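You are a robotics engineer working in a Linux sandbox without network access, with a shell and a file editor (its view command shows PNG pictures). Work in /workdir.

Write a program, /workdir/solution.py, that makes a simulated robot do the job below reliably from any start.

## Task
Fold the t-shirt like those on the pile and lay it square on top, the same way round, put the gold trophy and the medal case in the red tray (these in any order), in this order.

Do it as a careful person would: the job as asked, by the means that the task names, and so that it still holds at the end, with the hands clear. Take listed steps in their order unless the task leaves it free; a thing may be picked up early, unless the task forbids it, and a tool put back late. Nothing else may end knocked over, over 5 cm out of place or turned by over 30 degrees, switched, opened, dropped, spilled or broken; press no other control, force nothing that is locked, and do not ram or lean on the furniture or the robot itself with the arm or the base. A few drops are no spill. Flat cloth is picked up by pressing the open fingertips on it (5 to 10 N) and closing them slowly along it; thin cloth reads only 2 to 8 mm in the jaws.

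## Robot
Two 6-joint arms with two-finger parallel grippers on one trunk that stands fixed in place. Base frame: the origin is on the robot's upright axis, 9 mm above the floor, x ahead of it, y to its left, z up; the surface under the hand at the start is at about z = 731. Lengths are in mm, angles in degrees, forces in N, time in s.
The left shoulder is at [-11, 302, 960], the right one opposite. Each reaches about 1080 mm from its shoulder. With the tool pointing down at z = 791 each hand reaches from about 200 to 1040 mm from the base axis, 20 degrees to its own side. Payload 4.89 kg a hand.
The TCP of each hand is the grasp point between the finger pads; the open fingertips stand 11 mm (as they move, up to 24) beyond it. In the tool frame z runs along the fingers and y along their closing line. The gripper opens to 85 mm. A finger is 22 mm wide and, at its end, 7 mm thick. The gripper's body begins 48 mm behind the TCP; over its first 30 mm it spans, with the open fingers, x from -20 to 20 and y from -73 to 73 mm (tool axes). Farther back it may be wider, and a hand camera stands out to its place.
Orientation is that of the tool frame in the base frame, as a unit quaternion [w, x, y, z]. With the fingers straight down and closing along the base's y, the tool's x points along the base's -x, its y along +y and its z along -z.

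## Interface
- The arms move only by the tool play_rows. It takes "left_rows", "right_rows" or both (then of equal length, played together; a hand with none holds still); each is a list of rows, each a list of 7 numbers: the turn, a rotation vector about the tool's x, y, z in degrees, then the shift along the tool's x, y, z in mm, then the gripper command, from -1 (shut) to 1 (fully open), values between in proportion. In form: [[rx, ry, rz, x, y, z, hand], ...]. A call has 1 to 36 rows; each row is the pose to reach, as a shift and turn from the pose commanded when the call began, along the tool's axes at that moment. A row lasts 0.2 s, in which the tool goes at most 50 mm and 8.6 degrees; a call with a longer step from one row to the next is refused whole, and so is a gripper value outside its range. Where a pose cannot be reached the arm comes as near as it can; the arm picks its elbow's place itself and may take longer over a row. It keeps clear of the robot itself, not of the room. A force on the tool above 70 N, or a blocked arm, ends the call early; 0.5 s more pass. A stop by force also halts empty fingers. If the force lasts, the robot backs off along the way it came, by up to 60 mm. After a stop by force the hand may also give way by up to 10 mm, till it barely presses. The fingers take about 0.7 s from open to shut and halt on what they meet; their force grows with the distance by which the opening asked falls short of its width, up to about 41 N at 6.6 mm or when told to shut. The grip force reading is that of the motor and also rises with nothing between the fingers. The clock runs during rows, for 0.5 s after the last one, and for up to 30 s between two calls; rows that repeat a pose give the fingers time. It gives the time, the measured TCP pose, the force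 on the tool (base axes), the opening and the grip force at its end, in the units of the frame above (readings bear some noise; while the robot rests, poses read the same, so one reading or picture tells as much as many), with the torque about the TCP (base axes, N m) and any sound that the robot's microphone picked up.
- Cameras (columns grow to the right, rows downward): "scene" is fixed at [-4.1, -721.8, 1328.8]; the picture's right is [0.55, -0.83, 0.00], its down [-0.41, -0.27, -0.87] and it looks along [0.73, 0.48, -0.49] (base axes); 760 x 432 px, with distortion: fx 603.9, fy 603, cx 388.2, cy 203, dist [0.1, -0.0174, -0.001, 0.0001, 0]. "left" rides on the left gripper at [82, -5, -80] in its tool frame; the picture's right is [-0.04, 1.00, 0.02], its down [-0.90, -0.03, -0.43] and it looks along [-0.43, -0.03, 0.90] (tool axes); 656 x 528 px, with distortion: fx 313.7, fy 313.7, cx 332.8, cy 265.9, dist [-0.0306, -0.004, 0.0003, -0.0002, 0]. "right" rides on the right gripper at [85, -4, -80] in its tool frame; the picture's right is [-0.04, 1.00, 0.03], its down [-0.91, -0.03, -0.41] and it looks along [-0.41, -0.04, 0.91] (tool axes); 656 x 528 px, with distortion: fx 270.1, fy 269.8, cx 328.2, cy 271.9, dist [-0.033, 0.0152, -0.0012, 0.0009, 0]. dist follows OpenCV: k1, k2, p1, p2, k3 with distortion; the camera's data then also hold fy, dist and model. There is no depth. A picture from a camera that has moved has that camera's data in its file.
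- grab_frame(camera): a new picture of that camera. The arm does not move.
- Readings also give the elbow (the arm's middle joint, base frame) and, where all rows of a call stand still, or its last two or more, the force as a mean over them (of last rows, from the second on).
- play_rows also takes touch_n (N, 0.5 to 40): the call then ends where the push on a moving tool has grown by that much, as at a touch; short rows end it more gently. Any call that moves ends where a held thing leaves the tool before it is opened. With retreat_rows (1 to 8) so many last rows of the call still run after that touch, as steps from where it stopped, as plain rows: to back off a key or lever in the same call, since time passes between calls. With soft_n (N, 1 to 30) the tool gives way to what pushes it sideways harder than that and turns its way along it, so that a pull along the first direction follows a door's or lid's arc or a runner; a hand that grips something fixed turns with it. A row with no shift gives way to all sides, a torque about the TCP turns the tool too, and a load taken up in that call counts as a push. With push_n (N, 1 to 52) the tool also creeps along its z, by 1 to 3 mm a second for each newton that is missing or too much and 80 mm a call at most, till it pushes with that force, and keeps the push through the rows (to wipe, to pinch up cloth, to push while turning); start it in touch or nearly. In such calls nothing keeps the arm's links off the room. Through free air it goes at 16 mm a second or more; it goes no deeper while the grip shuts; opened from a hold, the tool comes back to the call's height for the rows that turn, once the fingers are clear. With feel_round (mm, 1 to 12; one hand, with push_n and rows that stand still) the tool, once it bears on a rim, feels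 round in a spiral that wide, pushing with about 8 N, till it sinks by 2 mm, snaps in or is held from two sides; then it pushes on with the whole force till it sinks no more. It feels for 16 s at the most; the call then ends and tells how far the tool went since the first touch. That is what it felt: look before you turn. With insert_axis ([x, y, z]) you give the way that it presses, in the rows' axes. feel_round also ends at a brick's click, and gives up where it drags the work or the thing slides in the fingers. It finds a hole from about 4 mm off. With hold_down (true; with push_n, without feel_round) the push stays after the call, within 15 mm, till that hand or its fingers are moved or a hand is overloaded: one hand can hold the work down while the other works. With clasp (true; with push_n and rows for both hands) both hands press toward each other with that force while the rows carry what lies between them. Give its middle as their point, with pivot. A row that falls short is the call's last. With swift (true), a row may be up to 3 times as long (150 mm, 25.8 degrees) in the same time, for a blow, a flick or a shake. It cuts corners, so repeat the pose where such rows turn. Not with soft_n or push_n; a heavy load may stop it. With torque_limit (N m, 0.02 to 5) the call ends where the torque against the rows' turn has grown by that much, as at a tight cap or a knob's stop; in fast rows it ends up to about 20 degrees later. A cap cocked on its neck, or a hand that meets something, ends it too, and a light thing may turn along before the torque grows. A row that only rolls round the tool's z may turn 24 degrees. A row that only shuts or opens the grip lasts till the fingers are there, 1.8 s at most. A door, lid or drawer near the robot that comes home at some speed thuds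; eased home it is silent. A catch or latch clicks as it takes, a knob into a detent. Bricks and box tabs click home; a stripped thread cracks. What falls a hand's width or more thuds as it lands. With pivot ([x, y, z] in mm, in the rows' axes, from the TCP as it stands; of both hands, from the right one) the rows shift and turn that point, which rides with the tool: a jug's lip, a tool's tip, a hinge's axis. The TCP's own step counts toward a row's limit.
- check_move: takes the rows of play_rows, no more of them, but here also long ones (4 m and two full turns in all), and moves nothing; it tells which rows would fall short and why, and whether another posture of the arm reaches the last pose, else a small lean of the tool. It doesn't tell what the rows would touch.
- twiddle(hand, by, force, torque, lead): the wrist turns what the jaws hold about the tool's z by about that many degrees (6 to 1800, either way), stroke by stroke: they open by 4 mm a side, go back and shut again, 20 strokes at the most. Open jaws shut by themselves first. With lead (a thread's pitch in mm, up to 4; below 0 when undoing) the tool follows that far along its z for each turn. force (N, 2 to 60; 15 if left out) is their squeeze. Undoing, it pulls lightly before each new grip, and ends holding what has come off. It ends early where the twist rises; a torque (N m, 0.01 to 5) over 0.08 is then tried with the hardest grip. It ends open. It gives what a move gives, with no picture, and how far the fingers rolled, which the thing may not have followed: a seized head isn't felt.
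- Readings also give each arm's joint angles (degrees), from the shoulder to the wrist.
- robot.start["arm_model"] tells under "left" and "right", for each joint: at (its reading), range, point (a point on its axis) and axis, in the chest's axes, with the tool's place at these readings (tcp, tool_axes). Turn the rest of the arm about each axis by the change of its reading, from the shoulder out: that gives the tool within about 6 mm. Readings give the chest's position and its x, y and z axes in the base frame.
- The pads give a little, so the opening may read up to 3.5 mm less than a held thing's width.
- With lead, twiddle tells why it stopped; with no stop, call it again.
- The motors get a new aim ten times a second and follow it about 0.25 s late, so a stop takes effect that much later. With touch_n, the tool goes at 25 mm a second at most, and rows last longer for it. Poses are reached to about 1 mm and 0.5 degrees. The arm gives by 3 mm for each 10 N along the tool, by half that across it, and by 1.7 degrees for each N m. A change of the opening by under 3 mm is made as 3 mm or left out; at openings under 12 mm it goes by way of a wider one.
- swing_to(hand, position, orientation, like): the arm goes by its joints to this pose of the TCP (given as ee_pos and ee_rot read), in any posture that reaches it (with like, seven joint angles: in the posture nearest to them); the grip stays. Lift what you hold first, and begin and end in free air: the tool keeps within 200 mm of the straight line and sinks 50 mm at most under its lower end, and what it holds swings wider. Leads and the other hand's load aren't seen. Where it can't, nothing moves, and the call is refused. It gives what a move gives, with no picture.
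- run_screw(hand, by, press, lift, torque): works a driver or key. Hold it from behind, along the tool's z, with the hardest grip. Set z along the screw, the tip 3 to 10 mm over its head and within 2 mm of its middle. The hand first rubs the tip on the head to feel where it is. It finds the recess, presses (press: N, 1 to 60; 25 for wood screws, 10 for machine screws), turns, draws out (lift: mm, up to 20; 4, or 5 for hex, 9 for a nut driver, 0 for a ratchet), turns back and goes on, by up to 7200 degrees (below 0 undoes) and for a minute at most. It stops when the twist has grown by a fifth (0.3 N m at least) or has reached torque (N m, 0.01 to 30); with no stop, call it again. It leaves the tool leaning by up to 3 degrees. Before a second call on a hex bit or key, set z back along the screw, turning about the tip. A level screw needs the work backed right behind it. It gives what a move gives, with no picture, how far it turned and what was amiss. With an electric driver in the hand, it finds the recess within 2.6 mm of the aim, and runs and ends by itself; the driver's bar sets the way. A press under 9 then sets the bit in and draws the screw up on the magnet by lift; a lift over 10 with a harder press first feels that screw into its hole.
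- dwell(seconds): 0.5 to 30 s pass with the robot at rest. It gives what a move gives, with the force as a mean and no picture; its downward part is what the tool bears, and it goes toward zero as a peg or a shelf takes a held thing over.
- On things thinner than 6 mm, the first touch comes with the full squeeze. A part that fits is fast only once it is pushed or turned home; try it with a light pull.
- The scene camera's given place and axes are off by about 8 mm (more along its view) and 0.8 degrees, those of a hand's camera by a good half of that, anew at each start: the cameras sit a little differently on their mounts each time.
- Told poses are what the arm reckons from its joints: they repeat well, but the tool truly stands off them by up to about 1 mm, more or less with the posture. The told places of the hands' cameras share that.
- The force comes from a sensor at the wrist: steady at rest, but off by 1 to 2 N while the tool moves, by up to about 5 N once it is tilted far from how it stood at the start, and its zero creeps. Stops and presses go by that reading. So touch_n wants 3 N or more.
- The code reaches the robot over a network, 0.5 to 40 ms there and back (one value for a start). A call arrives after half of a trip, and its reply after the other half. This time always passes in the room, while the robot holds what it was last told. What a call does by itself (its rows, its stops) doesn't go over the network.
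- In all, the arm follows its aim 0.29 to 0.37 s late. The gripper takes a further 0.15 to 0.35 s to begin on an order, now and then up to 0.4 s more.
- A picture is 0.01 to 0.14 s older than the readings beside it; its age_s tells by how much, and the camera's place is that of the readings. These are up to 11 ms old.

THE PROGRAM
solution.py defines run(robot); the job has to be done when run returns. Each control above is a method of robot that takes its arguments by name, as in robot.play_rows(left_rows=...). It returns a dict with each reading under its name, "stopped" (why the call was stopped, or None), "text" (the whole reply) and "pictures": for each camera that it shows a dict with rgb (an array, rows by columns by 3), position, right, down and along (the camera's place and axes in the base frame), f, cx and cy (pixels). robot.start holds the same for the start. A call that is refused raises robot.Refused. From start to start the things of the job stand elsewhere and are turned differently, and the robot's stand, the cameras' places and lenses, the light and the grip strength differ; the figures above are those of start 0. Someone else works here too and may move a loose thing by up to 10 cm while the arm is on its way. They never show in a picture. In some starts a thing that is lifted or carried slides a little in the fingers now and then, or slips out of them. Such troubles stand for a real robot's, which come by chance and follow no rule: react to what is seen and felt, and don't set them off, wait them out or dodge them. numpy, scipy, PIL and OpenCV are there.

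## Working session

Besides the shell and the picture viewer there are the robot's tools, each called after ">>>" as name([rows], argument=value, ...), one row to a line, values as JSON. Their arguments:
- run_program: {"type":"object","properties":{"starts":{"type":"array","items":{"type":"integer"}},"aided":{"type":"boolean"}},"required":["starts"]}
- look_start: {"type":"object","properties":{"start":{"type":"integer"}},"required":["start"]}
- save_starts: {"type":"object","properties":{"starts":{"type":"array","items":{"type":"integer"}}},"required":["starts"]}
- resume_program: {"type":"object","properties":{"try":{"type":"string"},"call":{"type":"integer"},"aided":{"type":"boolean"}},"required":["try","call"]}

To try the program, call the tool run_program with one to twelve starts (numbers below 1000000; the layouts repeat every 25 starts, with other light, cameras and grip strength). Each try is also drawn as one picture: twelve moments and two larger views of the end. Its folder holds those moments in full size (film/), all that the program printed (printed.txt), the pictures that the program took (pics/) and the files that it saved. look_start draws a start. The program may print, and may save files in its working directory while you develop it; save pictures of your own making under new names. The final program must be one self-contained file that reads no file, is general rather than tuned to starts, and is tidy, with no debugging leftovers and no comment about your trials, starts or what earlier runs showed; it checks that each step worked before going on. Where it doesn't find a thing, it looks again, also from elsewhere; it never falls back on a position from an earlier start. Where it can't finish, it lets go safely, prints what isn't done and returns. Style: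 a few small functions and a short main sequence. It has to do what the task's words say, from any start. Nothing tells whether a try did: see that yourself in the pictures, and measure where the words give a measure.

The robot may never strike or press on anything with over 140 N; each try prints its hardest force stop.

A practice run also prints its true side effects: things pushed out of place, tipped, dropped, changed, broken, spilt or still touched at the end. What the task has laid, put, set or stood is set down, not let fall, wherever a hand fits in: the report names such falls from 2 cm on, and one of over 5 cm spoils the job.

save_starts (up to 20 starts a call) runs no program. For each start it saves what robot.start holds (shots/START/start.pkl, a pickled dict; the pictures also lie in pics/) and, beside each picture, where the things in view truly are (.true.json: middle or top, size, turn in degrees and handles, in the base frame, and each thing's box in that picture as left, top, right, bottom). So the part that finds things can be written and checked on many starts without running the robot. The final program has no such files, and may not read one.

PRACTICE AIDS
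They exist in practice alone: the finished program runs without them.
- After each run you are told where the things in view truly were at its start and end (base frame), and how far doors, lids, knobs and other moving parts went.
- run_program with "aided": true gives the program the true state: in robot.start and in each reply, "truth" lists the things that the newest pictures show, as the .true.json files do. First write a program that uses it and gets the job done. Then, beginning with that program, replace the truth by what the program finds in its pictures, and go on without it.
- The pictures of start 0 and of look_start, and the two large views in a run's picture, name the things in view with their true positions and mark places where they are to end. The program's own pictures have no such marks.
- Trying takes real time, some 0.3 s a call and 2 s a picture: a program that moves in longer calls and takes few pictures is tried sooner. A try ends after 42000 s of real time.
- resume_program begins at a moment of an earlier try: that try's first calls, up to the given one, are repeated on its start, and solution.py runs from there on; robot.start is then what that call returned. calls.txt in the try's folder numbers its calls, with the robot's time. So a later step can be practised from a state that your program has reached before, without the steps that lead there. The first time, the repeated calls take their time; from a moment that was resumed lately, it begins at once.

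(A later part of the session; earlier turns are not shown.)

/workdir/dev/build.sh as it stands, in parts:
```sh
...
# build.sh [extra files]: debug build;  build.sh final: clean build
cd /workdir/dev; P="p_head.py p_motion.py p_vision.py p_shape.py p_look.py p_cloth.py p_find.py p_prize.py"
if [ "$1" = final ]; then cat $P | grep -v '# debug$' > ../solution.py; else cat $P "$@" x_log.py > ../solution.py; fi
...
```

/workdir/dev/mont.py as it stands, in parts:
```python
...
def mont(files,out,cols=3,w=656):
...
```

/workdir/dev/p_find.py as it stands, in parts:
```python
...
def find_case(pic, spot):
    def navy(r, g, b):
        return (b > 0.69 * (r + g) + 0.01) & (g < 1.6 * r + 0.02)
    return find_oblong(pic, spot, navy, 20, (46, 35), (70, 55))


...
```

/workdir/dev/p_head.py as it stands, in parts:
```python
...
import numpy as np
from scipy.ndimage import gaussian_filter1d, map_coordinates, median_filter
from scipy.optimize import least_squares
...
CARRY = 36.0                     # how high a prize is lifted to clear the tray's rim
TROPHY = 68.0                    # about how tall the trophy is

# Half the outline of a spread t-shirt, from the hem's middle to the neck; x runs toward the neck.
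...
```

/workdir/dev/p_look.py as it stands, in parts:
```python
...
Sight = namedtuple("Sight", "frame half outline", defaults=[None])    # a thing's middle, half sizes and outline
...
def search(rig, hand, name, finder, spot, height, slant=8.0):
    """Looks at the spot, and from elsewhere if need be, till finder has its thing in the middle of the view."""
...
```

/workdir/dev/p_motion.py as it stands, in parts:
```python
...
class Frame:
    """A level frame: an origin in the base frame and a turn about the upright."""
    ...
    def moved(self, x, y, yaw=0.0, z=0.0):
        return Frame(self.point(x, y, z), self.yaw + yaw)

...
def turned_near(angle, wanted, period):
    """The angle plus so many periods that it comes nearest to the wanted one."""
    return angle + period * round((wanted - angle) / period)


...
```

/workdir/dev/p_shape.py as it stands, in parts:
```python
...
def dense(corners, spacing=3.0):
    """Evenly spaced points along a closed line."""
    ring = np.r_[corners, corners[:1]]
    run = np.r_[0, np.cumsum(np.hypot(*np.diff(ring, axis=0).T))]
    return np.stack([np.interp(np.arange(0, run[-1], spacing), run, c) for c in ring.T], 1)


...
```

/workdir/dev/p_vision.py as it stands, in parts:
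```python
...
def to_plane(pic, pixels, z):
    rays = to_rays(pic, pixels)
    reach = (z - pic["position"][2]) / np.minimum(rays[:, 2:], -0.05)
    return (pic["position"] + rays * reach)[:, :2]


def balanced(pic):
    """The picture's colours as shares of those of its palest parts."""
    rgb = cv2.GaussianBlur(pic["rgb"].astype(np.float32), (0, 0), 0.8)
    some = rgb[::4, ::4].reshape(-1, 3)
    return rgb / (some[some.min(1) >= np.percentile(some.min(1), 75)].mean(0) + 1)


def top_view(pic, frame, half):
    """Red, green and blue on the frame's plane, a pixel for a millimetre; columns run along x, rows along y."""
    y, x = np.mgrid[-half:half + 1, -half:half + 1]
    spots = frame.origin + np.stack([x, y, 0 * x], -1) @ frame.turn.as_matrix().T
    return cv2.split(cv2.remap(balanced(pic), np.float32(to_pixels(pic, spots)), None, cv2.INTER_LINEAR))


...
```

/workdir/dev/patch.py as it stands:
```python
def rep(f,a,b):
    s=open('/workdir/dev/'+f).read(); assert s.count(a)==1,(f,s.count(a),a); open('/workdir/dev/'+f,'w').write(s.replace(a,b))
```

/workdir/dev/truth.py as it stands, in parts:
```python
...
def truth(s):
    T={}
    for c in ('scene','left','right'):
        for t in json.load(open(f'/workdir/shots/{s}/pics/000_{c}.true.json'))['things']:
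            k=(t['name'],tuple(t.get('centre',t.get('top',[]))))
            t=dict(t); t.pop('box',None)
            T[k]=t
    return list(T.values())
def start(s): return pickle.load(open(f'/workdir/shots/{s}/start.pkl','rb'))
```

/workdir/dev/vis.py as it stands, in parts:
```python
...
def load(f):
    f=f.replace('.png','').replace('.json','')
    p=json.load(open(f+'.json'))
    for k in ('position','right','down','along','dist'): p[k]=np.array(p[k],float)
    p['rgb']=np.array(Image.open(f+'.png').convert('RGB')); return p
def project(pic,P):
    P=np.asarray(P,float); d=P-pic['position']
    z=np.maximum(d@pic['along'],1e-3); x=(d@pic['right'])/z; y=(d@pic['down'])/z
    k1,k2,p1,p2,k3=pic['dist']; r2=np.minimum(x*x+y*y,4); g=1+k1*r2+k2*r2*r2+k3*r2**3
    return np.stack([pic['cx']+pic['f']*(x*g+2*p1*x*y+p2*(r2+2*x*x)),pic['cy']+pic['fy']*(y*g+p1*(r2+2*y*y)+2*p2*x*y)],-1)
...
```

```bash
cd /workdir/dev; cat vis.py truth.py t_prize.py e7.py x_log.py logs.py stages.py; ls ../runs
```

```text
import json,glob,os,numpy as np,cv2
from PIL import Image
from mont import mont
def load(f):
    f=f.replace('.png','').replace('.json','')
    p=json.load(open(f+'.json'))
    for k in ('position','right','down','along','dist'): p[k]=np.array(p[k],float)
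    p['rgb']=np.array(Image.open(f+'.png').convert('RGB')); return p
def project(pic,P):
    P=np.asarray(P,float); d=P-pic['position']
    z=np.maximum(d@pic['along'],1e-3); x=(d@pic['right'])/z; y=(d@pic['down'])/z
    k1,k2,p1,p2,k3=pic['dist']; r2=np.minimum(x*x+y*y,4); g=1+k1*r2+k2*r2*r2+k3*r2**3
    return np.stack([pic['cx']+pic['f']*(x*g+2*p1*x*y+p2*(r2+2*x*x)),pic['cy']+pic['fy']*(y*g+p1*(r2+2*y*y)+2*p2*x*y)],-1)
def top(pic,c,yaw,z,half=300,res=1.,grid=50):
    """image: up = +x, left = +y"""
    t=np.arange(half,-half,-res); X,Y=np.meshgrid(t,t,indexing='ij'); a=np.radians(yaw)
    P=np.stack([c[0]+X*np.cos(a)-Y*np.sin(a),c[1]+X*np.sin(a)+Y*np.cos(a),np.full_like(X,z)],-1)
    uv=project(pic,P).astype(np.float32)
    im=cv2.remap(pic['rgb'],uv[...,0],uv[...,1],cv2.INTER_CUBIC)
    im=(255*np.clip(im/255*1.25,0,1)**0.8).astype(np.uint8)
    if grid:
        for x in range(-(half//grid)*grid,half,grid):
            for y in range(-(half//grid)*grid,half,grid):
                cv2.circle(im,(int((half-y)/res),int((half-x)/res)),3 if x==0 and y==0 else 1,(255,0,0),-1)
    return im
import json,pickle,numpy as np
def truth(s):
    T={}
    for c in ('scene','left','right'):
        for t in json.load(open(f'/workdir/shots/{s}/pics/000_{c}.true.json'))['things']:
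            k=(t['name'],tuple(t.get('centre',t.get('top',[]))))
            t=dict(t); t.pop('box',None)
            T[k]=t
    return list(T.values())
def start(s): return pickle.load(open(f'/workdir/shots/{s}/start.pkl','rb'))
import sys; from vis import *; from truth import truth
TROPHY=68
exec(''.join(open(f'/workdir/dev/p_{n}.py').read() for n in ('head','motion','vision','shape','look','find')))
name,fn,H={'t':('gold trophy',find_trophy,68),'c':('medal case',find_case,20),'r':('red tray',find_tray,20)}[sys.argv[1]]
for s in (1,2,3,6,9,13,17,18,20,21,23):
    T=truth(s); g=lambda n:[t for t in T if t['name']==n][0]; z=g('cream folding board')['foot_top_z'][1]; t=g(name)
    line=f'{s:2d}'
    for f in sorted(glob.glob(f'/workdir/runs/005_start{s}/pics/*_right.png'))[1:6]:
        p=load(f); o=fn(p,Frame([*g('small prize board')['centre'][:2],z],0))
        d=np.array(t['centre'])-p['position']; ob=np.degrees(np.arctan2(np.hypot(*d[:2]),p['position'][2]-z-H))
        if o is None: line+=f' |{ob:3.0f}° none'+' '*18; continue
        e=o.frame.origin[:2]-t['centre'][:2]; a=(o.frame.yaw-t['yaw']-(90 if sys.argv[1]=='c' else 0)+90)%180-90
        ds=2*o.size-sorted(t['size'][:2])[::-1]
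        line+=f' |{ob:3.0f}° {e[0]:3.0f},{e[1]:3.0f} a{a:3.0f} '+(f'{ds[0]:2.0f} {o.pic:.2f} {o.outline:.1f}' if sys.argv[1]=='t' and o.pic else f's{ds[0]:3.0f},{ds[1]:3.0f} ')
    print(line)

def run(robot):
    rig = Rig(robot)
    board = survey(rig); print('board', board.origin, board.yaw)
    spot = see_pile(rig, board.moved(-130, -440, z=PILE_RIM)).frame.moved(220, -80, z=-PILE_RIM)
    try:
        spread(rig, board)
    except Trouble as e: print('TROUBLE', e)
    for prize in PRIZES:
        spot = put_in_tray(rig, prize, spot)

class Logged:
    def __init__(s, robot):
        import sys, time
        sys.stdout = open('log.txt', 'w', buffering=1); np.set_printoptions(precision=1, suppress=True, linewidth=200)
        s.r, s.start, s.Refused, s.n, s.t0, s.time = robot, robot.start, robot.Refused, 0, time.time(), time.time
    def __getattr__(s, name):
        def call(**kw):
            l = getattr(s.r, name)(**kw); s.n += 1
            if name in ('grab_frame', 'check_move'):
                t = [t for t in l.get('truth', []) if t['name'] == 'green t-shirt']
                print(f'#{s.n}', name, kw.get('camera', l['text']), *([t[0]['top_z'], np.array(t[0]['own_corners'], int).tolist()] if t and name == 'grab_frame' else []))
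            else:
                odd = [x for x in l['text'].split('\n') if x.split(':')[0].split(' ')[0] not in ('clock', 'chest') and not x.startswith(('left_', 'right_', 'left joints', 'right joints'))]
                print(f"#{s.n} t={l['clock']:.1f}/{s.time()-s.t0:.0f}", *[f'{k}={v}' for k, v in kw.items() if 'rows' not in k],
                      *[f"{h[0]}{np.array(l[h+'_ee_pos'])} F{l[h+'_wrist_force'][2]} o{l[h+'_opening']}" for h in HANDS if h + '_rows' in kw or kw.get('hand') == h], *['!! ' + x for x in odd])
            return l
        return call
_run = run
def run(robot): _run(Logged(robot))
#!/usr/bin/env python3
"""logs.py RUN [regex]: the printed lines and anomalies of each start, shortened"""
import sys,re,glob
pat=sys.argv[2] if len(sys.argv)>2 else '.'
for d in sorted(glob.glob(f'/workdir/runs/{sys.argv[1]}'+('' if '_' in sys.argv[1] else '_*')),key=lambda d:int(re.search(r'start(\d+)',d)[1])):
    out=[]
    for l in open(d+'/log.txt'):
        if l[0]=='#':
            odd=[x for x in l.split('!! ')[1:] if 'so far' not in x and 'as much as was asked' not in x]
            if odd: out.append('\n   '+l.split()[0]+' '+' / '.join(x.strip().replace(' out of reach, approached as far as the arm can','').replace('; the commanded pose is now the measured one','')[:130] for x in odd)+'\n   ')
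        elif re.search(pat,l) or l.startswith(('Stopped','TROUBLE')):
            l=re.sub(r'-?\d+\.\d*(e[-+]\d+)?',lambda m:('%.2f'%float(m[0]) if 0<float(m[0])<1 and len(m[0])>6 else '%d'%round(float(m[0]))),l.strip())
            out.append(re.sub(r'\s+',' ',l).replace('[ ','[').replace(' ]',']'))
    print('==',d.split('start')[1],'|'.join(out))
#!/usr/bin/env python3
"""stages.py cols width regex RUN... : top views of the pictures that led to the printed lines"""
import sys,re; sys.path.insert(0,'/workdir/dev')
from vis import *
import cv2
out=[]
for run in sys.argv[4:]:
  for d in sorted(glob.glob(f'/workdir/runs/{run}' + ('' if '_' in run else '_*')),key=lambda d:int(re.search(r'start(\d+)',d)[1])):
    L=open(d+'/log.txt').read().split('\n'); F=[f for f in sorted(glob.glob(d+'/pics/*.png')) if '/000_' not in f]
    for k,l in enumerate(L):
        if l[:1]=='#' or not re.match(sys.argv[3],l): continue
        f=F[sum('grab_frame' in x for x in L[:k])-1]; w=l.split()[0]
        if w=='end': l=[x for x in L[:[i for i,x in enumerate(L) if x.startswith('end ')][0]] if x.startswith('pile')][-2]
        v=[float(x) for x in re.findall(r'-?\d+\.?\d*(?:e-?\d+)?',l[l.index('['):])]
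        H,dz={'pack':(150,14),'end':(150,24),'pile':(150,5),'strip':(250,6)}.get(w,(285,4)); S=H/300
        im=np.ascontiguousarray(top(load(f),v[:3],v[3],v[2]+dz,H,S)); X=114.5 if H==150 else 227
        for m,c in ((0,(255,255,0)),(15,(255,0,0))):
            cv2.rectangle(im,(int((H-94.5-m)/S),int((H-X-m)/S)),(int((H+94.5+m)/S),int((H+X+m)/S)),c,1)
        out.append((os.path.basename(d)+' '+w+' '+os.path.basename(f)[:3],im))
mont(out,'/workdir/v/m.jpg',int(sys.argv[1]),int(sys.argv[2])); print(len(out))
003_start0
004_start19
004_start4
005_start1
005_start10
005_start13
005_start17
005_start18
005_start2
005_start20
005_start21
005_start23
005_start3
005_start6
005_start9
006_start19
006_start24
006_start4
006_start7
007_start1
007_start10
007_start13
007_start17
007_start18
007_start2
007_start20
007_start3
007_start6
007_start9
008_start0
008_start11
008_start12
008_start14
008_start15
008_start16
008_start22
008_start24
008_start4
008_start5
008_start7
008_start8
009_start1
009_start10
009_start13
009_start17
009_start18
009_start2
009_start20
009_start21
009_start23
009_start3
009_start6
009_start9
010_start0
010_start1
011_start11
011_start15
011_start16
011_start24
011_start4
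012_start1
012_start10
012_start13
012_start17
012_start2
012_start3
012_start6
012_start9
013_start17
014_start17
015_start10
015_start14
015_start18
015_start2
015_start20
015_start23
015_start7
015_start9
016_start10
016_start12
016_start21
016_start23
016_start5
016_start8
017_start29
017_start33
017_start35
017_start36
017_start40
017_start44
017_start47
017_start48
```

```bash
cd /workdir/dev && ls ../runs/017_start44 ../runs/017_start44/pics | head -80; python3 logs.py 017 'tray|case|trophy|glance'; python3 - <<'E'
from truth import truth
for s in range(25):
    try: T=truth(s)
    except Exception as e: print(s,'none'); continue
    g=lambda n:[t for t in T if t['name']==n][0]
    print(s,*[f"{n[:6]} {[round(x) for x in g(n)['centre']]} {[round(x) for x in g(n)['size']]} {g(n)['yaw']:.0f} |" for n in ('medal case','gold trophy','red tray','small prize board')])
print({t['name'] for s in range(20) for t in truth(s)})
E
```

```text
../runs/017_start44:
calls.txt
film
film.png
log.txt
pics
printed.txt
solution.py

../runs/017_start44/pics:
000_left.json
000_left.png
000_right.json
000_right.png
000_scene.json
000_scene.png
002_left.json
002_left.png
004_left.json
004_left.png
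007_left.json
007_left.png
009_left.json
009_left.png
012_right.json
012_right.png
014_right.json
014_right.png
022_right.json
022_right.png
025_left.json
025_left.png
036_left.json
036_left.png
047_left.json
047_left.png
049_left.json
049_left.png
060_left.json
060_left.png
070_left.json
070_left.png
072_right.json
072_right.png
084_right.json
084_right.png
087_right.json
087_right.png
089_right.json
089_right.png
091_right.json
091_right.png
093_right.json
093_right.png
098_right.json
098_right.png
104_right.json
104_right.png
106_right.json
106_right.png
109_right.json
109_right.png
111_right.json
111_right.png
113_right.json
113_right.png
115_right.json
115_right.png
118_right.json
118_right.png
120_right.json
120_right.png
122_right.json
122_right.png
124_right.json
124_right.png
126_right.json
126_right.png
129_right.json
129_right.png
== 29 tray [654 -482 746] 78 [136 112]|gold trophy [666 -318 746] 75 [38 38]|glance [-2 0]|glance None|tray [655 -482 746] 77 [136 112]|gold trophy [650 -511 746] -12 [38 38]|tray [655 -481 746] 77 [135 112]|medal case [743 -326 746] 116 [56 41]|glance [0 1]|glance None|tray [655 -482 746] 77 [135 112]|medal case [667 -450 746] 77 [59 42]
== 33 tray [836 -282 745] 99 [135 100]|gold trophy [804 -99 745] 144 [38 38]|glance [-2 1]|glance [1 0]|tray [836 -282 745] 99 [135 100]|gold trophy [841 -314 745] 186 [38 38]|tray [836 -282 745] 99 [135 100]|medal case [850 -83 745] 109 [50 40]|glance [0 0]|glance None|tray [836 -282 745] 99 [136 100]|medal case [836 -250 745] 100 [55 37]
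== 35 tray [616 -422 737] 88 [148 116]|gold trophy [683 -282 737] 121 [38 38]|glance [-2 0]|glance [0 1]|tray [616 -422 737] 88 [148 115]|gold trophy [616 -457 737] -2 [38 38]|tray [616 -422 737] 87 [148 115]|medal case [599 -240 737] 72 [51 40]|glance [-2 1]|glance [-1 28]|tray [616 -422 737] 87 [148 116]|medal case [600 -241 737] 71 [51 40]|glance [-2 1]|glance [-1 26]|tray [616 -422 737] 87 [148 115]|medal case [601 -241 737] 71 [52 41]|glance [-2 1]|glance [0 28]|tray [616 -422 737] 87 [148 116]|medal case [603 -242 737] 71 [51 41]|glance [-2 1]|glance [-1 28]|tray [616 -422 737] 87 [148 115]|medal case [605 -243 737] 71 [51 40]|glance [-2 1]|glance [0 29]|tray [615 -422 737] 87 [148 115]|medal case [607 -244 737] 69 [51 40]|glance [-2 1]|glance [-1 28]|Stopped, as the medal case isn't seen in the tray. Not done: put the medal case in the tray.
== 36 tray [742 -235 742] 94 [144 114]|gold trophy [728 -120 742] 151 [38 38]|glance [-2 1]|glance [0 0]|tray [741 -235 742] 94 [144 114]|gold trophy [745 -270 742] 4 [38 38]|tray [741 -235 742] 94 [144 113]|medal case [758 -46 742] 88 [48 36]|glance [0 1]|glance None|tray [741 -235 742] 94 [143 114]|medal case [743 -200 742] 94 [51 37]
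== 40 tray [727 -302 744] 93 [144 111]|gold trophy [752 -163 744] 135 [38 38]|glance [1 1]|glance [1 0]|tray [727 -303 744] 93 [143 111]|gold trophy [730 -336 744] 3 [38 38]|tray [727 -303 744] 93 [144 111]|medal case [687 -130 744] 44 [51 39]|glance None|glance None|tray [727 -303 744] 93 [143 111]|medal case [731 -270 744] 93 [54 37]
== 44 tray [631 -518 745] 72 [143 103]|gold trophy [655 -320 745] 66 [38 38]|glance [-4 -2]|glance [0 -1]|tray [630 -518 745] 72 [143 102]|gold trophy [620 -550 745] -18 [38 38]|tray [630 -518 745] 72 [143 102]|Stopped, as the medal case can't be found. Not done: put the medal case in the tray.
== 47 tray [766 -292 748] 92 [149 101]|gold trophy [761 -175 748] 179 [38 38]|glance [2 -1]|glance [1 0]|tray [766 -292 748] 93 [149 100]|gold trophy [768 -326 748] 3 [38 38]|tray [766 -292 748] 93 [149 101]|medal case [716 -116 748] 6 [54 45]|glance [10 -50]|tray [766 -292 748] 92 [149 100]|medal case [736 -174 748] 6 [53 45]|glance [-1 0]|tray [766 -291 748] 92 [149 100]|medal case [736 -174 748] 6 [53 44]|glance [-1 0]|tray [766 -292 748] 92 [149 100]|medal case [735 -174 748] 7 [53 44]|glance [0 0]|tray [766 -292 748] 92 [149 100]|medal case [736 -174 748] 7 [54 44]|glance [-1 1]|tray [766 -292 748] 92 [149 101]|medal case [736 -174 748] 6 [53 45]|glance [-1 0]|Stopped, as the medal case isn't seen in the tray. Not done: put the medal case in the tray.
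== 48 tray [762 -362 755] 97 [147 113]|gold trophy [731 -240 755] 40 [38 38]|glance [1 0]|glance [-1 0]|tray [761 -363 755] 97 [147 112]|gold trophy [767 -398 755] 7 [38 38]|tray [761 -363 755] 97 [147 112]|medal case [770 -171 755] 81 [49 36]|
   #117 right hand: row 13 (row 13: joint 6 at its end (1 is at the shoulder); short by 6.0 mm and 6.0 degrees)
   |
   #118 right hand: row 2 (row 2: joint 6 at its end (1 is at the shoulder); short by 8.0 mm and 7.0 degrees)
   |
   #119 right hand: row 2 (row 2: joint 6 at its end (1 is at the shoulder); short by 8.0 mm and 7.0 degrees)
   |tray [761 -362 755] 97 [147 112]|medal case [769 -172 755] 82 [49 36]|
   #142 right hand: row 13 (row 13: joint 6 at its end (1 is at the shoulder); short by 6.0 mm and 6.0 degrees)
   |
   #143 right hand: row 2 (row 2: joint 6 at its end (1 is at the shoulder); short by 8.0 mm and 8.0 degrees)
   |
   #144 right hand: row 2 (row 2: joint 6 at its end (1 is at the shoulder); short by 7.0 mm and 8.0 degrees)
   |tray [761 -363 755] 97 [147 112]|medal case [770 -171 755] 81 [49 35]|
   #167 right hand: row 13 (row 13: joint 6 at its end (1 is at the shoulder); short by 6.0 mm and 6.0 degrees)
   |
   #168 right hand: row 2 (row 2: joint 6 at its end (1 is at the shoulder); short by 8.0 mm and 7.0 degrees)
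   |
   #169 right hand: row 2 (row 2: joint 6 at its end (1 is at the shoulder); short by 8.0 mm and 7.0 degrees)
   |tray [761 -363 755] 97 [147 111]|medal case [770 -172 755] 81 [49 36]|
   #192 right hand: row 13 (row 13: joint 6 at its end (1 is at the shoulder); short by 6.0 mm and 6.0 degrees)
   |
   #193 right hand: row 2 (row 2: joint 6 at its end (1 is at the shoulder); short by 8.0 mm and 8.0 degrees)
   |
   #194 right hand: row 2 (row 2: joint 6 at its end (1 is at the shoulder); short by 7.0 mm and 8.0 degrees)
   |tray [761 -363 755] 97 [147 112]|medal case [770 -171 755] 82 [49 35]|
   #217 right hand: row 13 (row 13: joint 6 at its end (1 is at the shoulder); short by 7.0 mm and 7.0 degrees)
   |
   #218 right hand: row 2 (row 2: joint 6 at its end (1 is at the shoulder); short by 8.0 mm and 8.0 degrees)
   |
   #219 right hand: row 2 (row 2: joint 6 at its end (1 is at the shoulder); short by 8.0 mm and 8.0 degrees)
   |tray [761 -363 755] 97 [147 112]|medal case [770 -172 755] 81 [49 36]|
   #242 right hand: row 13 (row 13: joint 6 at its end (1 is at the shoulder); short by 6.0 mm and 6.0 degrees)
   |
   #243 right hand: row 2 (row 2: joint 6 at its end (1 is at the shoulder); short by 8.0 mm and 8.0 degrees)
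   |
   #244 right hand: row 2 (row 2: joint 6 at its end (1 is at the shoulder); short by 8.0 mm and 7.0 degrees)
   |Stopped, as the medal case isn't seen in the tray. Not done: put the medal case in the tray.
0 medal  [711, -344, 748] [43, 55, 21] -15 | gold t [611, -381, 772] [41, 41, 70] 62 | red tr [625, -500, 749] [138, 102, 24] -98 | small  [631, -435, 734] [291, 132, 6] -102 |
1 medal  [661, -183, 763] [46, 59, 19] 96 | gold t [750, -151, 786] [40, 40, 67] -171 | red tr [701, -342, 764] [138, 105, 22] 89 | small  [690, -270, 750] [277, 134, 6] -90 |
2 medal  [806, -119, 763] [48, 61, 21] 165 | gold t [899, -107, 789] [37, 37, 72] 41 | red tr [837, -278, 763] [133, 103, 21] 94 | small  [848, -207, 750] [289, 129, 6] -87 |
3 medal  [732, -263, 748] [47, 60, 22] -33 | gold t [660, -323, 772] [35, 35, 65] 177 | red tr [641, -453, 751] [143, 103, 23] 89 | small  [643, -393, 736] [287, 137, 6] -91 |
4 medal  [741, -326, 756] [46, 58, 21] 26 | gold t [666, -317, 777] [39, 39, 64] -107 | red tr [654, -482, 757] [137, 112, 23] 77 | small  [672, -431, 742] [282, 122, 6] -108 |
5 medal  [792, -43, 762] [43, 55, 20] -10 | gold t [747, -104, 786] [40, 40, 67] -146 | red tr [793, -229, 763] [139, 112, 22] 105 | small  [776, -162, 749] [287, 136, 6] -75 |
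6 medal  [759, -248, 758] [44, 56, 19] -38 | gold t [703, -302, 783] [36, 36, 70] -63 | red tr [705, -440, 759] [147, 106, 23] 91 | small  [710, -361, 745] [303, 122, 6] -91 |
7 medal  [608, -265, 766] [41, 52, 21] -102 | gold t [572, -356, 790] [39, 39, 71] -141 | red tr [566, -469, 766] [136, 118, 22] 77 | small  [580, -404, 752] [279, 128, 6] -103 |
8 medal  [850, -82, 756] [43, 55, 21] -160 | gold t [805, -98, 782] [38, 38, 72] 142 | red tr [837, -281, 756] [137, 102, 21] 99 | small  [817, -205, 742] [312, 127, 6] -81 |
9 medal  [638, -167, 754] [43, 55, 21] 165 | gold t [570, -239, 777] [38, 38, 68] 79 | red tr [561, -394, 755] [146, 105, 23] 90 | small  [561, -310, 741] [310, 121, 6] -92 |
10 medal  [598, -239, 748] [41, 53, 20] -17 | gold t [683, -281, 772] [37, 37, 69] 121 | red tr [615, -421, 749] [147, 113, 23] 88 | small  [611, -373, 734] [280, 135, 6] -96 |
11 medal  [756, -44, 752] [41, 52, 22] 178 | gold t [727, -119, 778] [36, 36, 74] 150 | red tr [741, -234, 752] [147, 116, 20] 94 | small  [736, -161, 738] [303, 132, 6] -86 |
12 medal  [777, -135, 755] [48, 61, 19] 1 | gold t [700, -133, 777] [39, 39, 65] 64 | red tr [759, -309, 757] [137, 113, 23] 93 | small  [755, -244, 742] [270, 123, 6] -87 |
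13 medal  [830, -310, 751] [44, 56, 19] 161 | gold t [751, -261, 774] [41, 41, 64] 85 | red tr [752, -485, 753] [151, 104, 23] 80 | small  [765, -416, 739] [293, 126, 6] -100 |
14 medal  [890, -62, 758] [43, 54, 20] 85 | gold t [858, -137, 784] [38, 38, 72] -2 | red tr [855, -246, 758] [149, 113, 21] 91 | small  [853, -178, 745] [280, 126, 6] -89 |
15 medal  [684, -130, 752] [44, 56, 20] 134 | gold t [751, -162, 775] [38, 38, 65] 136 | red tr [726, -302, 753] [143, 111, 22] 93 | small  [725, -239, 739] [293, 124, 6] -85 |
16 medal  [850, -80, 755] [44, 55, 21] -31 | gold t [799, -145, 776] [37, 37, 64] 94 | red tr [814, -254, 756] [149, 104, 23] 105 | small  [814, -203, 741] [286, 129, 6] -80 |
17 medal  [686, -317, 753] [45, 58, 19] 23 | gold t [632, -373, 780] [38, 38, 73] -6 | red tr [613, -494, 754] [138, 104, 22] 79 | small  [626, -430, 740] [268, 120, 6] -101 |
18 medal  [623, -238, 764] [43, 54, 22] 95 | gold t [663, -291, 786] [40, 40, 64] 27 | red tr [662, -408, 764] [138, 118, 21] 90 | small  [649, -344, 750] [279, 136, 6] -87 |
19 medal  [732, -390, 754] [41, 52, 21] 84 | gold t [657, -321, 776] [40, 40, 64] -114 | red tr [631, -519, 755] [145, 104, 22] -108 | small  [661, -454, 741] [301, 125, 6] -111 |
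20 medal  [611, -389, 749] [46, 58, 22] -15 | gold t [590, -462, 770] [37, 37, 63] 114 | red tr [556, -569, 749] [144, 111, 21] 69 | small  [577, -501, 736] [293, 121, 6] -107 |
21 medal  [685, -261, 760] [42, 53, 21] -6 | gold t [709, -322, 784] [36, 36, 68] 110 | red tr [690, -443, 760] [137, 112, 20] 85 | small  [696, -374, 747] [290, 120, 6] -95 |
22 medal  [715, -117, 757] [47, 60, 21] 98 | gold t [761, -175, 781] [39, 39, 67] 0 | red tr [765, -293, 758] [151, 102, 22] 92 | small  [751, -234, 744] [295, 125, 6] -83 |
23 medal  [769, -170, 765] [41, 52, 21] -9 | gold t [731, -239, 791] [39, 39, 73] -139 | red tr [761, -362, 765] [148, 112, 22] 97 | small  [752, -289, 751] [306, 123, 6] -83 |
24 medal  [673, -221, 753] [44, 56, 19] -53 | gold t [609, -295, 776] [36, 36, 67] 138 | red tr [639, -409, 754] [132, 105, 23] 96 | small  [638, -354, 740] [274, 126, 6] -82 |
{'medal case', 'small prize board', 'cream folding board', 'red tray', 'blue dish', 'white shirt board', 'prize tray', 'gold trophy', 'green t-shirt', 'folded green t-shirt', 'orange duster'}
```

```bash
cd /workdir/dev && cat > t_case.py <<'E'
import sys,re; from vis import *; from truth import truth
exec(''.join(open(f'/workdir/dev/p_{n}.py').read() for n in ('head','motion','vision','shape','look','find')))
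def cases():
    for d in sorted(glob.glob('/workdir/runs/*')):
        s=int(re.search(r'start(\d+)',d)[1]); T=truth(s%25); g=lambda n:[t for t in T if t['name']==n][0]
        t=g('medal case'); z=g('cream folding board')['foot_top_z'][1]
        F=[f for f in sorted(glob.glob(d+'/pics/*.png')) if '/000_' not in f]
        if '/005_' in d: F=[f for f in F if 'right' in f][:5]
        elif os.path.exists(d+'/log.txt'):
            L=open(d+'/log.txt').read().split('\n')
            a=[i for i,l in enumerate(L) if l.startswith('tray ')]
            if not a: continue
            z=float(re.findall(r'-?\d+\.?\d*',L[a[0]])[2])
            b=[i for i,l in enumerate(L) if l.startswith('medal case')] or [len(L)]
            n=lambda k:sum('grab_frame' in x for x in L[:k])
            F=F[n(a[0])-1:n(b[0])]
        else: continue
        for f in F:
            p=load(f); c=np.array([*t['centre'][:2],z+20]); uv=project(p,c)
            if 40<uv[0]<616 and 40<uv[1]<300 and np.linalg.norm(c-p['position'])<420: yield d.split('/')[-1],f,p,t,z,uv
if __name__=='__main__':
    miss=[];n=0;E=[]
    for d,f,p,t,z,uv in cases():
        o=find_case(p,Frame([*t['centre'][:2],z],0)); n+=1
        B=balanced(p); a=np.radians(t['yaw']); pts=[project(p,np.array([*t['centre'][:2],z+20])+Rot.from_euler('z',a).apply([x,y,0])).round().astype(int) for x in(-13,13) for y in (-19,19)]
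        col=np.median([B[v,u] for u,v in pts],0); r=np.linalg.norm(np.array(t['centre'])-p['position'])
        if o is None or np.hypot(*(o.frame.origin[:2]-t['centre'][:2]))>6:
            print(d,f[-13:-10],'MISS' if o is None else o.frame.origin[:2]-t['centre'][:2],col.round(2),round(col[2]/(col[0]+col[1]),2),round(r)); u,v=uv.astype(int)
            miss.append((d+f[-14:-10],cv2.resize(np.uint8(np.clip(B*220,0,255))[v-40:v+40,u-40:u+40],None,fx=3,fy=3,interpolation=cv2.INTER_CUBIC)))
        else: E.append([*(o.frame.origin[:2]-t['centre'][:2]),(o.frame.yaw-t['yaw']-90+90)%180-90,*(2*o.half-t['size'][1::-1]),col[2]/(col[0]+col[1]),*col])
    E=np.array(E); np.set_printoptions(precision=2,suppress=True,linewidth=200); print(n,len(miss)); print(np.percentile(E,[0,5,50,95,100],axis=0))
    if miss: mont(miss[:30],'/workdir/v/m.jpg',6,1300)
E
python3 t_case.py
```

```text
005_start1 006 MISS [1.19 1.2  1.28] 0.54 296
005_start1 010 MISS [1.09 1.09 1.17] 0.54 294
005_start1 014 MISS [0.66 0.66 0.74] 0.56 226
005_start17 006 MISS [0.47 0.47 0.61] 0.64 296
005_start17 010 [7.64849854 2.4211731 ] [0.34 0.38 0.59] 0.81 303
005_start18 006 MISS [0.89 0.86 0.86] 0.49 300
005_start18 010 MISS [0.67 0.65 0.66] 0.51 304
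005_start18 012 MISS [0.94 0.83 0.72] 0.4 242
005_start18 014 MISS [0.65 0.6  0.61] 0.49 227
005_start2 006 MISS [0.44 0.48 0.66] 0.72 303
005_start2 010 MISS [1.28 1.29 1.34] 0.52 291
005_start2 012 MISS [1.31 1.33 1.4 ] 0.53 282
005_start2 014 MISS [1.31 1.32 1.4 ] 0.53 279
005_start20 006 MISS [0.7  0.72 0.9 ] 0.63 300
005_start20 012 MISS [1.09 1.11 1.26] 0.57 236
005_start20 014 MISS [0.57 0.6  0.81] 0.69 226
005_start21 006 MISS [1.09 1.09 1.14] 0.53 296
005_start21 010 MISS [0.58 0.61 0.74] 0.62 298
005_start21 012 MISS [0.92 0.94 1.03] 0.55 237
005_start21 014 MISS [0.86 0.85 0.91] 0.53 220
005_start23 014 MISS [0.51 0.56 0.78] 0.73 224
005_start6 014 MISS [0.45 0.5  0.71] 0.75 224
005_start9 015 MISS [0.47 0.49 0.63] 0.66 227
012_start1 100 MISS [0.9  0.91 1.02] 0.57 275
012_start1 115 MISS [0.49 0.53 0.63] 0.62 344
012_start1 117 MISS [0.93 0.93 1.03] 0.55 275
012_start1 119 MISS [0.34 0.38 0.56] 0.78 330
012_start13 119 MISS [0.3  0.33 0.53] 0.83 345
012_start3 116 [0.64868164 8.03703308] [0.29 0.33 0.51] 0.83 366
012_start6 102 MISS [0.34 0.41 0.66] 0.88 375
012_start6 119 MISS [0.35 0.42 0.67] 0.87 373
015_start14 087 MISS [0.42 0.44 0.61] 0.7 368
015_start14 096 MISS [0.66 0.66 0.77] 0.58 297
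015_start14 102 MISS [0.44 0.45 0.62] 0.69 357
015_start14 106 MISS [0.52 0.54 0.65] 0.62 343
015_start14 109 MISS [0.42 0.45 0.6 ] 0.69 356
015_start18 095 MISS [0.95 0.92 0.78] 0.42 352
015_start18 097 MISS [0.9  0.8  0.73] 0.43 277
015_start18 099 [ 1.2868042 -9.0552063] [0.68 0.68 0.76] 0.56 217
015_start18 110 MISS [0.86 0.81 0.75] 0.45 350
015_start18 112 MISS [0.88 0.8  0.75] 0.44 278
015_start18 114 MISS [0.91 0.87 0.75] 0.42 337
015_start18 116 MISS [0.84 0.79 0.76] 0.46 351
015_start18 118 [ -3.24029541 -10.27122498] [0.79 0.69 0.49] 0.33 301
015_start2 101 MISS [0.45 0.48 0.63] 0.67 327
015_start2 103 MISS [0.52 0.57 0.73] 0.68 267
015_start2 107 MISS [1.05 1.1  1.24] 0.57 195
015_start2 112 MISS [0.52 0.55 0.65] 0.6 265
015_start2 118 [-6.53448486 -6.28781128] [0.44 0.46 0.6 ] 0.67 342
015_start2 120 MISS [0.52 0.57 0.74] 0.68 267
015_start2 122 MISS [0.41 0.43 0.55] 0.66 325
015_start2 124 [-6.26037598 -5.9618988 ] [0.38 0.42 0.58] 0.73 343
015_start20 116 MISS [0.25 0.3  0.55] 0.99 340
015_start7 087 MISS [0.42 0.43 0.55] 0.65 389
015_start7 102 MISS [0.41 0.42 0.54] 0.65 371
015_start7 111 MISS [0.28 0.31 0.48] 0.81 326
015_start9 124 MISS [0.32 0.36 0.52] 0.77 384
017_start29 093 [-4.07598877  5.66976929] [0.27 0.29 0.46] 0.82 279
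017_start29 096 [-7.77264404 -3.83215332] [0.55 0.58 0.73] 0.65 222
017_start29 111 [-7.38018799 -1.57614136] [0.46 0.46 0.6 ] 0.66 284
017_start29 116 MISS [0.39 0.42 0.64] 0.8 335
017_start29 124 [-7.92224121  3.92474365] [0.22 0.24 0.34] 0.76 292
017_start29 131 MISS [0.36 0.39 0.62] 0.82 335
017_start33 089 MISS [0.4  0.38 0.48] 0.61 362
017_start33 091 MISS [0.42 0.43 0.5 ] 0.6 285
017_start33 093 [ 7.45306396 -0.89118958] [0.34 0.35 0.48] 0.7 269
017_start33 095 [ 4.72265625 -4.65312195] [0.27 0.31 0.42] 0.73 220
017_start33 106 MISS [0.44 0.47 0.56] 0.61 366
017_start33 108 [ 7.94580078 -2.12432861] [0.38 0.42 0.59] 0.74 284
017_start33 110 MISS [0.65 0.63 0.66] 0.51 353
017_start33 113 MISS [0.39 0.42 0.55] 0.68 366
017_start33 119 [ 3.11987305 -6.91575623] [0.26 0.3  0.48] 0.86 291
017_start33 122 [ 3.04852295 -6.29501343] [0.2  0.22 0.32] 0.77 308
017_start35 099 MISS [0.25 0.3  0.52] 0.95 366
017_start35 101 MISS [0.64 0.67 0.84] 0.64 276
017_start35 104 MISS [0.95 1.   1.19] 0.61 274
017_start35 116 MISS [0.29 0.33 0.53] 0.84 353
017_start35 119 MISS [0.64 0.67 0.83] 0.64 276
017_start35 121 MISS [0.23 0.29 0.51] 0.98 346
017_start35 123 MISS [0.31 0.34 0.53] 0.82 352
017_start36 092 [-1.03594971 -8.3372345 ] [0.5  0.53 0.62] 0.6 279
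017_start36 094 [-5.2913208  -6.80901337] [0.74 0.67 0.54] 0.38 213
017_start36 105 MISS [0.56 0.58 0.7 ] 0.61 359
017_start36 107 [-1.05566406 -8.33196259] [0.5  0.54 0.65] 0.62 278
017_start36 109 MISS [0.62 0.63 0.75] 0.6 350
017_start36 111 MISS [0.57 0.59 0.7 ] 0.6 358
017_start40 090 MISS [0.8  0.78 0.69] 0.44 363
017_start40 092 MISS [0.66 0.66 0.72] 0.55 275
017_start40 094 MISS [0.68 0.69 0.8 ] 0.59 272
017_start40 096 [ 0.97967529 -6.77090454] [0.37 0.37 0.55] 0.73 194
017_start40 107 MISS [0.89 0.85 0.73] 0.42 349
017_start40 109 MISS [0.74 0.74 0.79] 0.54 275
017_start40 111 MISS [1.05 0.96 0.67] 0.34 339
017_start40 114 MISS [0.78 0.76 0.7 ] 0.45 350
017_start44 087 MISS [0.28 0.32 0.52] 0.86 350
017_start44 104 MISS [0.33 0.36 0.54] 0.79 352
017_start44 109 MISS [0.33 0.37 0.55] 0.78 331
017_start44 111 MISS [0.31 0.35 0.54] 0.81 352
017_start44 124 MISS [0.26 0.29 0.47] 0.87 358
017_start47 090 [3.13897705 7.4839325 ] [0.34 0.39 0.61] 0.83 364
017_start47 092 MISS [0.93 0.95 1.08] 0.57 278
017_start47 094 [3.73669434 4.71430206] [0.41 0.46 0.64] 0.73 203
017_start47 105 [3.47277832 5.82379913] [0.41 0.44 0.65] 0.76 351
017_start47 107 MISS [0.92 0.95 1.09] 0.58 280
017_start47 109 MISS [0.32 0.36 0.61] 0.89 341
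017_start47 111 [3.09136963 6.83297729] [0.45 0.49 0.63] 0.68 352
017_start47 114 [4.77349854 5.69328308] [0.29 0.33 0.57] 0.91 299
017_start48 097 MISS [0.35 0.38 0.54] 0.73 358
017_start48 108 MISS [0.53 0.51 0.57] 0.55 301
017_start48 114 MISS [0.35 0.37 0.51] 0.71 360
017_start48 116 MISS [0.34 0.37 0.53] 0.75 280
017_start48 119 MISS [0.43 0.46 0.6 ] 0.68 350
017_start48 121 MISS [0.46 0.48 0.57] 0.62 361
017_start48 127 MISS [0.27 0.32 0.46] 0.78 288
017_start48 138 MISS [0.31 0.34 0.51] 0.78 351
017_start48 140 MISS [0.3  0.34 0.5 ] 0.78 296
215 116
[[ -5.48  -4.62  -1.39 -11.28 -10.96   0.6    0.18   0.21   0.29]
 [ -4.52  -3.11  -1.07  -8.74  -8.35   0.69   0.23   0.26   0.44]
 [  0.43   0.53  -0.04  -4.2   -3.71   0.8    0.32   0.36   0.54]
 [  4.15   4.44   0.93  -0.07   0.05   0.91   0.45   0.49   0.68]
 [  5.02   5.91   1.52   2.38   1.16   1.06   0.57   0.58   0.8 ]]
```

View /workdir/v/m.jpg

```text
read_image /workdir/v/m.jpg failed: ret.returncode=1, ret.stderr=b'convert: the picture is 7800x6500 pixels; each side may be at most 4096\n'
```

```bash
cd /workdir/dev && sed -i "s/if miss: mont(miss\[:30\],'\/workdir\/v\/m.jpg',6,1300)/if miss: mont(miss[::-1][::max(1,len(miss)\/\/48)][:54],'\/workdir\/v\/m.jpg',9,190)/" t_case.py && python3 t_case.py | tail -6
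```

```text
215 116
[[ -5.48  -4.62  -1.39 -11.28 -10.96   0.6    0.18   0.21   0.29]
 [ -4.52  -3.11  -1.07  -8.74  -8.35   0.69   0.23   0.26   0.44]
 [  0.43   0.53  -0.04  -4.2   -3.71   0.8    0.32   0.36   0.54]
 [  4.15   4.44   0.93  -0.07   0.05   0.91   0.45   0.49   0.68]
 [  5.02   5.91   1.52   2.38   1.16   1.06   0.57   0.58   0.8 ]]
```

View /workdir/v/m.jpg

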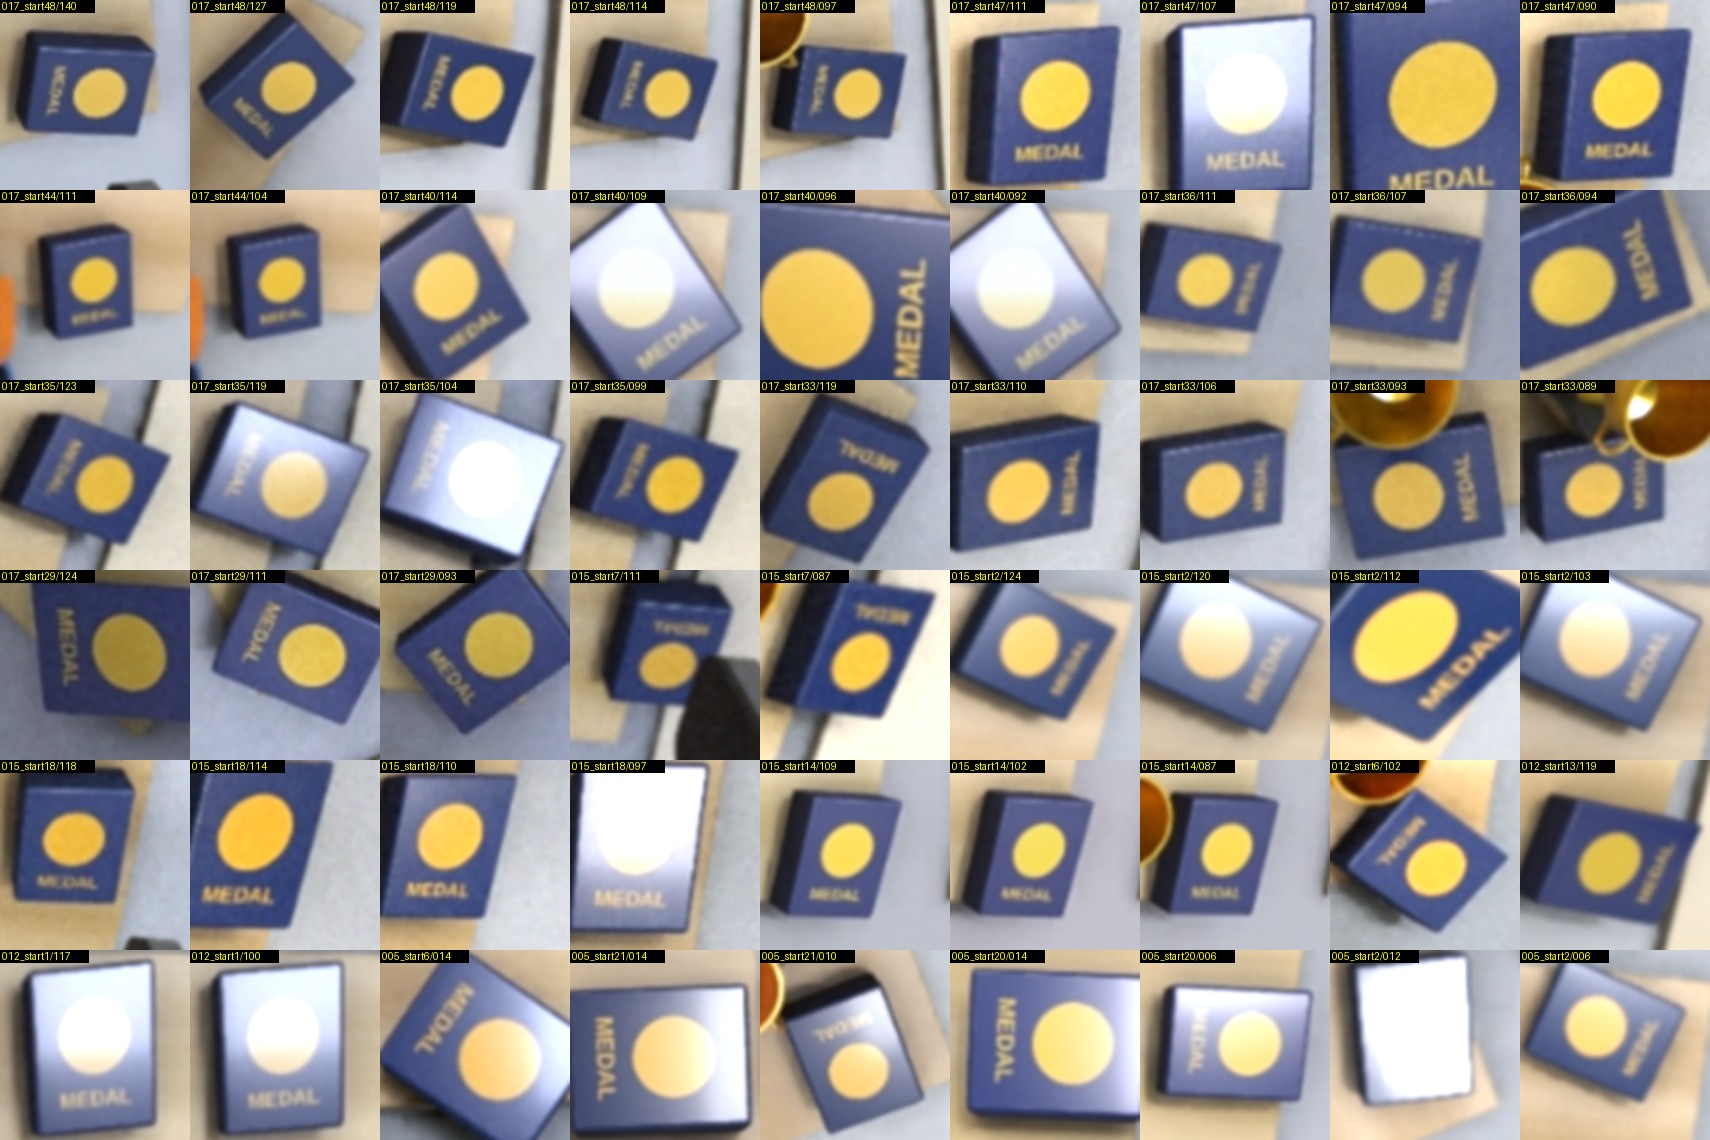

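```bash
cd /workdir/dev && cp p_find.py p_find_old.txt && cat > p_find.py <<'E'

# ---------------------------------------------------------------- finding the prizes and the tray

def ring_mean(image, inner, outer):
    """For each pixel, the mean of the image in a ring round it."""
    radius = np.hypot(*np.mgrid[-outer:outer + 1, -outer:outer + 1])
    ring = np.float32((radius >= inner) & (radius < outer))
    return cv2.filter2D(np.float32(image), -1, ring / ring.sum())


def sample(image, spots):
    """The image at spots that are given as complex numbers."""
    return map_coordinates(image, [spots.imag, spots.real], order=1)


def find_tray(pic, spot):
    """The tray as a red oblong of the right size; its frame's x points ahead and its y along it."""
    r, g, b = cv2.split(balanced(pic))
    red = cv2.morphologyEx(np.uint8((r > 1.7 * g + 0.03) & (b - g > -0.12 * r)), cv2.MORPH_OPEN, np.ones((3, 3)))
    for patch in cv2.findContours(red, cv2.RETR_EXTERNAL, cv2.CHAIN_APPROX_SIMPLE)[0]:
        foot, rim = (cv2.convexHull(np.float32(to_plane(pic, patch, spot.origin[2] + z))) for z in (0, RIM))
        area, both = cv2.intersectConvexConvex(foot, rim)
        if area > 9000:
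            middle, size, yaw = cv2.minAreaRect(both)
            if area > 0.88 * np.prod(size) and 85 < min(size) < 135 and 115 < max(size) < 170:
                frame = Frame([*middle, spot.origin[2]], turned_near(yaw + 90 * (size[0] > size[1]), 0, 180))
                return Sight(frame, np.sort(size) / 2)


def find_case(pic, spot):
    """The case by the gold disc on its navy lid, and by the lid's edges; its frame's x runs along it."""
    r, g, b = top_view(pic, spot.moved(0, 0, z=CASE), 220)
    cool = (b - r) / (b + r + 0.05)
    likely = (ring_mean(cool < -0.1, 0, 8) > 0.9) & (ring_mean(cool > 0.04, 13, 18) > 0.85)
    _, score, _, disc = cv2.minMaxLoc((ring_mean(cool, 11, 15) - ring_mean(cool, 0, 11)) * likely)
    edges = np.sqrt(gaussian_gradient_magnitude(np.log(r + g + 0.1), 1))
    lid = dense(np.array([(-1, -0.79), (1, -0.79), (1, 0.79), (-1, 0.79)]), 0.1) @ [1, 1j] + DISC
    axes = np.outer(np.arange(24, 33), np.exp(1j * np.radians(np.arange(0, 360, 2)))).ravel()
    fits = sample(edges, complex(*disc) + np.outer(axes, lid)).mean(1)
    axis = axes[fits.argmax()]
    middle = complex(*disc) + DISC * axis - complex(220, 220)
    if score > 0.25:
        return Sight(spot.moved(middle.real, middle.imag, np.angle(axis, deg=True)), abs(axis) * np.array([1, 0.79]), (score, fits.max()))


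def find_trophy(pic, spot):
    """The cup as a round patch of deep, glinting gold; its frame's x runs through the handles."""
    r, g, b = top_view(pic, spot.moved(0, 0, z=TROPHY), 220)
    gold = (b < 0.42 * r - 0.01) & (g > b + 0.1 * r) & (g < 1.15 * r)
    likely = (ring_mean(g * g, 0, 17) > 1.08 * ring_mean(g, 0, 17) ** 2) & (ring_mean(gold, 19, 29) < 0.3)
    _, score, _, cup = cv2.minMaxLoc((ring_mean(gold, 0, 17) - ring_mean(gold, 19, 29)) * likely)
    if score > 0.58:
        spokes = complex(*cup) + np.outer(np.exp(1j * np.radians(np.arange(0, 360, 3))), np.arange(22, 27))
        around = np.stack([sample(r - b, spokes), sample(b, spokes)])
        spikes = abs(around - median_filter(around, (1, 15, 1), mode="wrap")).sum((0, 2))
        handles = gaussian_filter1d(spikes, 2, mode="wrap").reshape(2, -1).prod(0).argmax()
        return Sight(spot.moved(cup[0] - 220, cup[1] - 220, 3 * handles), np.array([19.0, 19.0]))
E
python3 - <<'E'
from patch import rep
rep('p_head.py','from scipy.ndimage import gaussian_filter1d, map_coordinates','from scipy.ndimage import gaussian_filter1d, gaussian_gradient_magnitude, map_coordinates')
rep('p_head.py','''TROPHY = 68.0                    # about how tall the trophy is
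''','''TROPHY, CASE, RIM = 68, 20, 21   # about how tall the trophy, the medal case and the tray are
DISC = 0.2                       # how far the disc on the case's lid is off its middle, in half lengths
''')
rep('t_case.py','col[2]/(col[0]+col[1]),*col])','*o.outline])')
rep('t_case.py',"o.frame.origin[:2]-t['centre'][:2],col.round(2)","(o.frame.origin[:2]-t['centre'][:2],o.outline),col.round(2)")
E
for d in 0.12 0.16 0.2 0.24; do sed -i "s/^DISC = [0-9.]* /DISC = $d /" p_head.py; python3 t_case.py | tail -6; done
```

```text
215 123
[[ -4.95  -5.34 -90.    -7.    -5.08   0.27   0.3 ]
 [ -4.22  -3.85  -2.    -4.    -3.34   0.31   0.32]
 [ -1.02  -1.11   0.5   -2.    -1.34   0.42   0.38]
 [  4.02   3.23   3.     1.     1.24   0.57   0.43]
 [  4.22   5.93  89.     1.     1.66   0.59   0.46]]
215 117
[[ -5.33  -5.29 -88.    -6.    -4.92   0.27   0.32]
 [ -4.09  -3.96  -2.    -4.    -3.12   0.31   0.36]
 [ -0.09  -1.31   0.5   -2.    -1.34   0.42   0.39]
 [  3.49   3.11   2.     0.     0.08   0.55   0.44]
 [  4.33   4.91   3.     1.     1.24   0.59   0.46]]
215 127
[[-5.8  -5.54 -4.   -8.   -6.5   0.27  0.32]
 [-4.63 -4.95 -2.   -4.   -3.44  0.32  0.34]
 [ 0.71 -1.    0.   -2.   -1.5   0.43  0.38]
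 [ 3.51  2.97  1.65  0.    0.24  0.53  0.46]
 [ 4.67  3.88  3.    2.    1.66  0.59  0.49]]
215 141
[[-5.91 -5.63 -5.   -8.   -6.5   0.27  0.3 ]
 [-5.54 -4.98 -3.   -4.   -3.5   0.32  0.32]
 [ 1.   -1.83 -1.   -2.   -1.5   0.43  0.38]
 [ 4.3   3.53  3.    3.    2.97  0.56  0.44]
 [ 5.87  4.39 90.    6.    4.98  0.59  0.49]]
```

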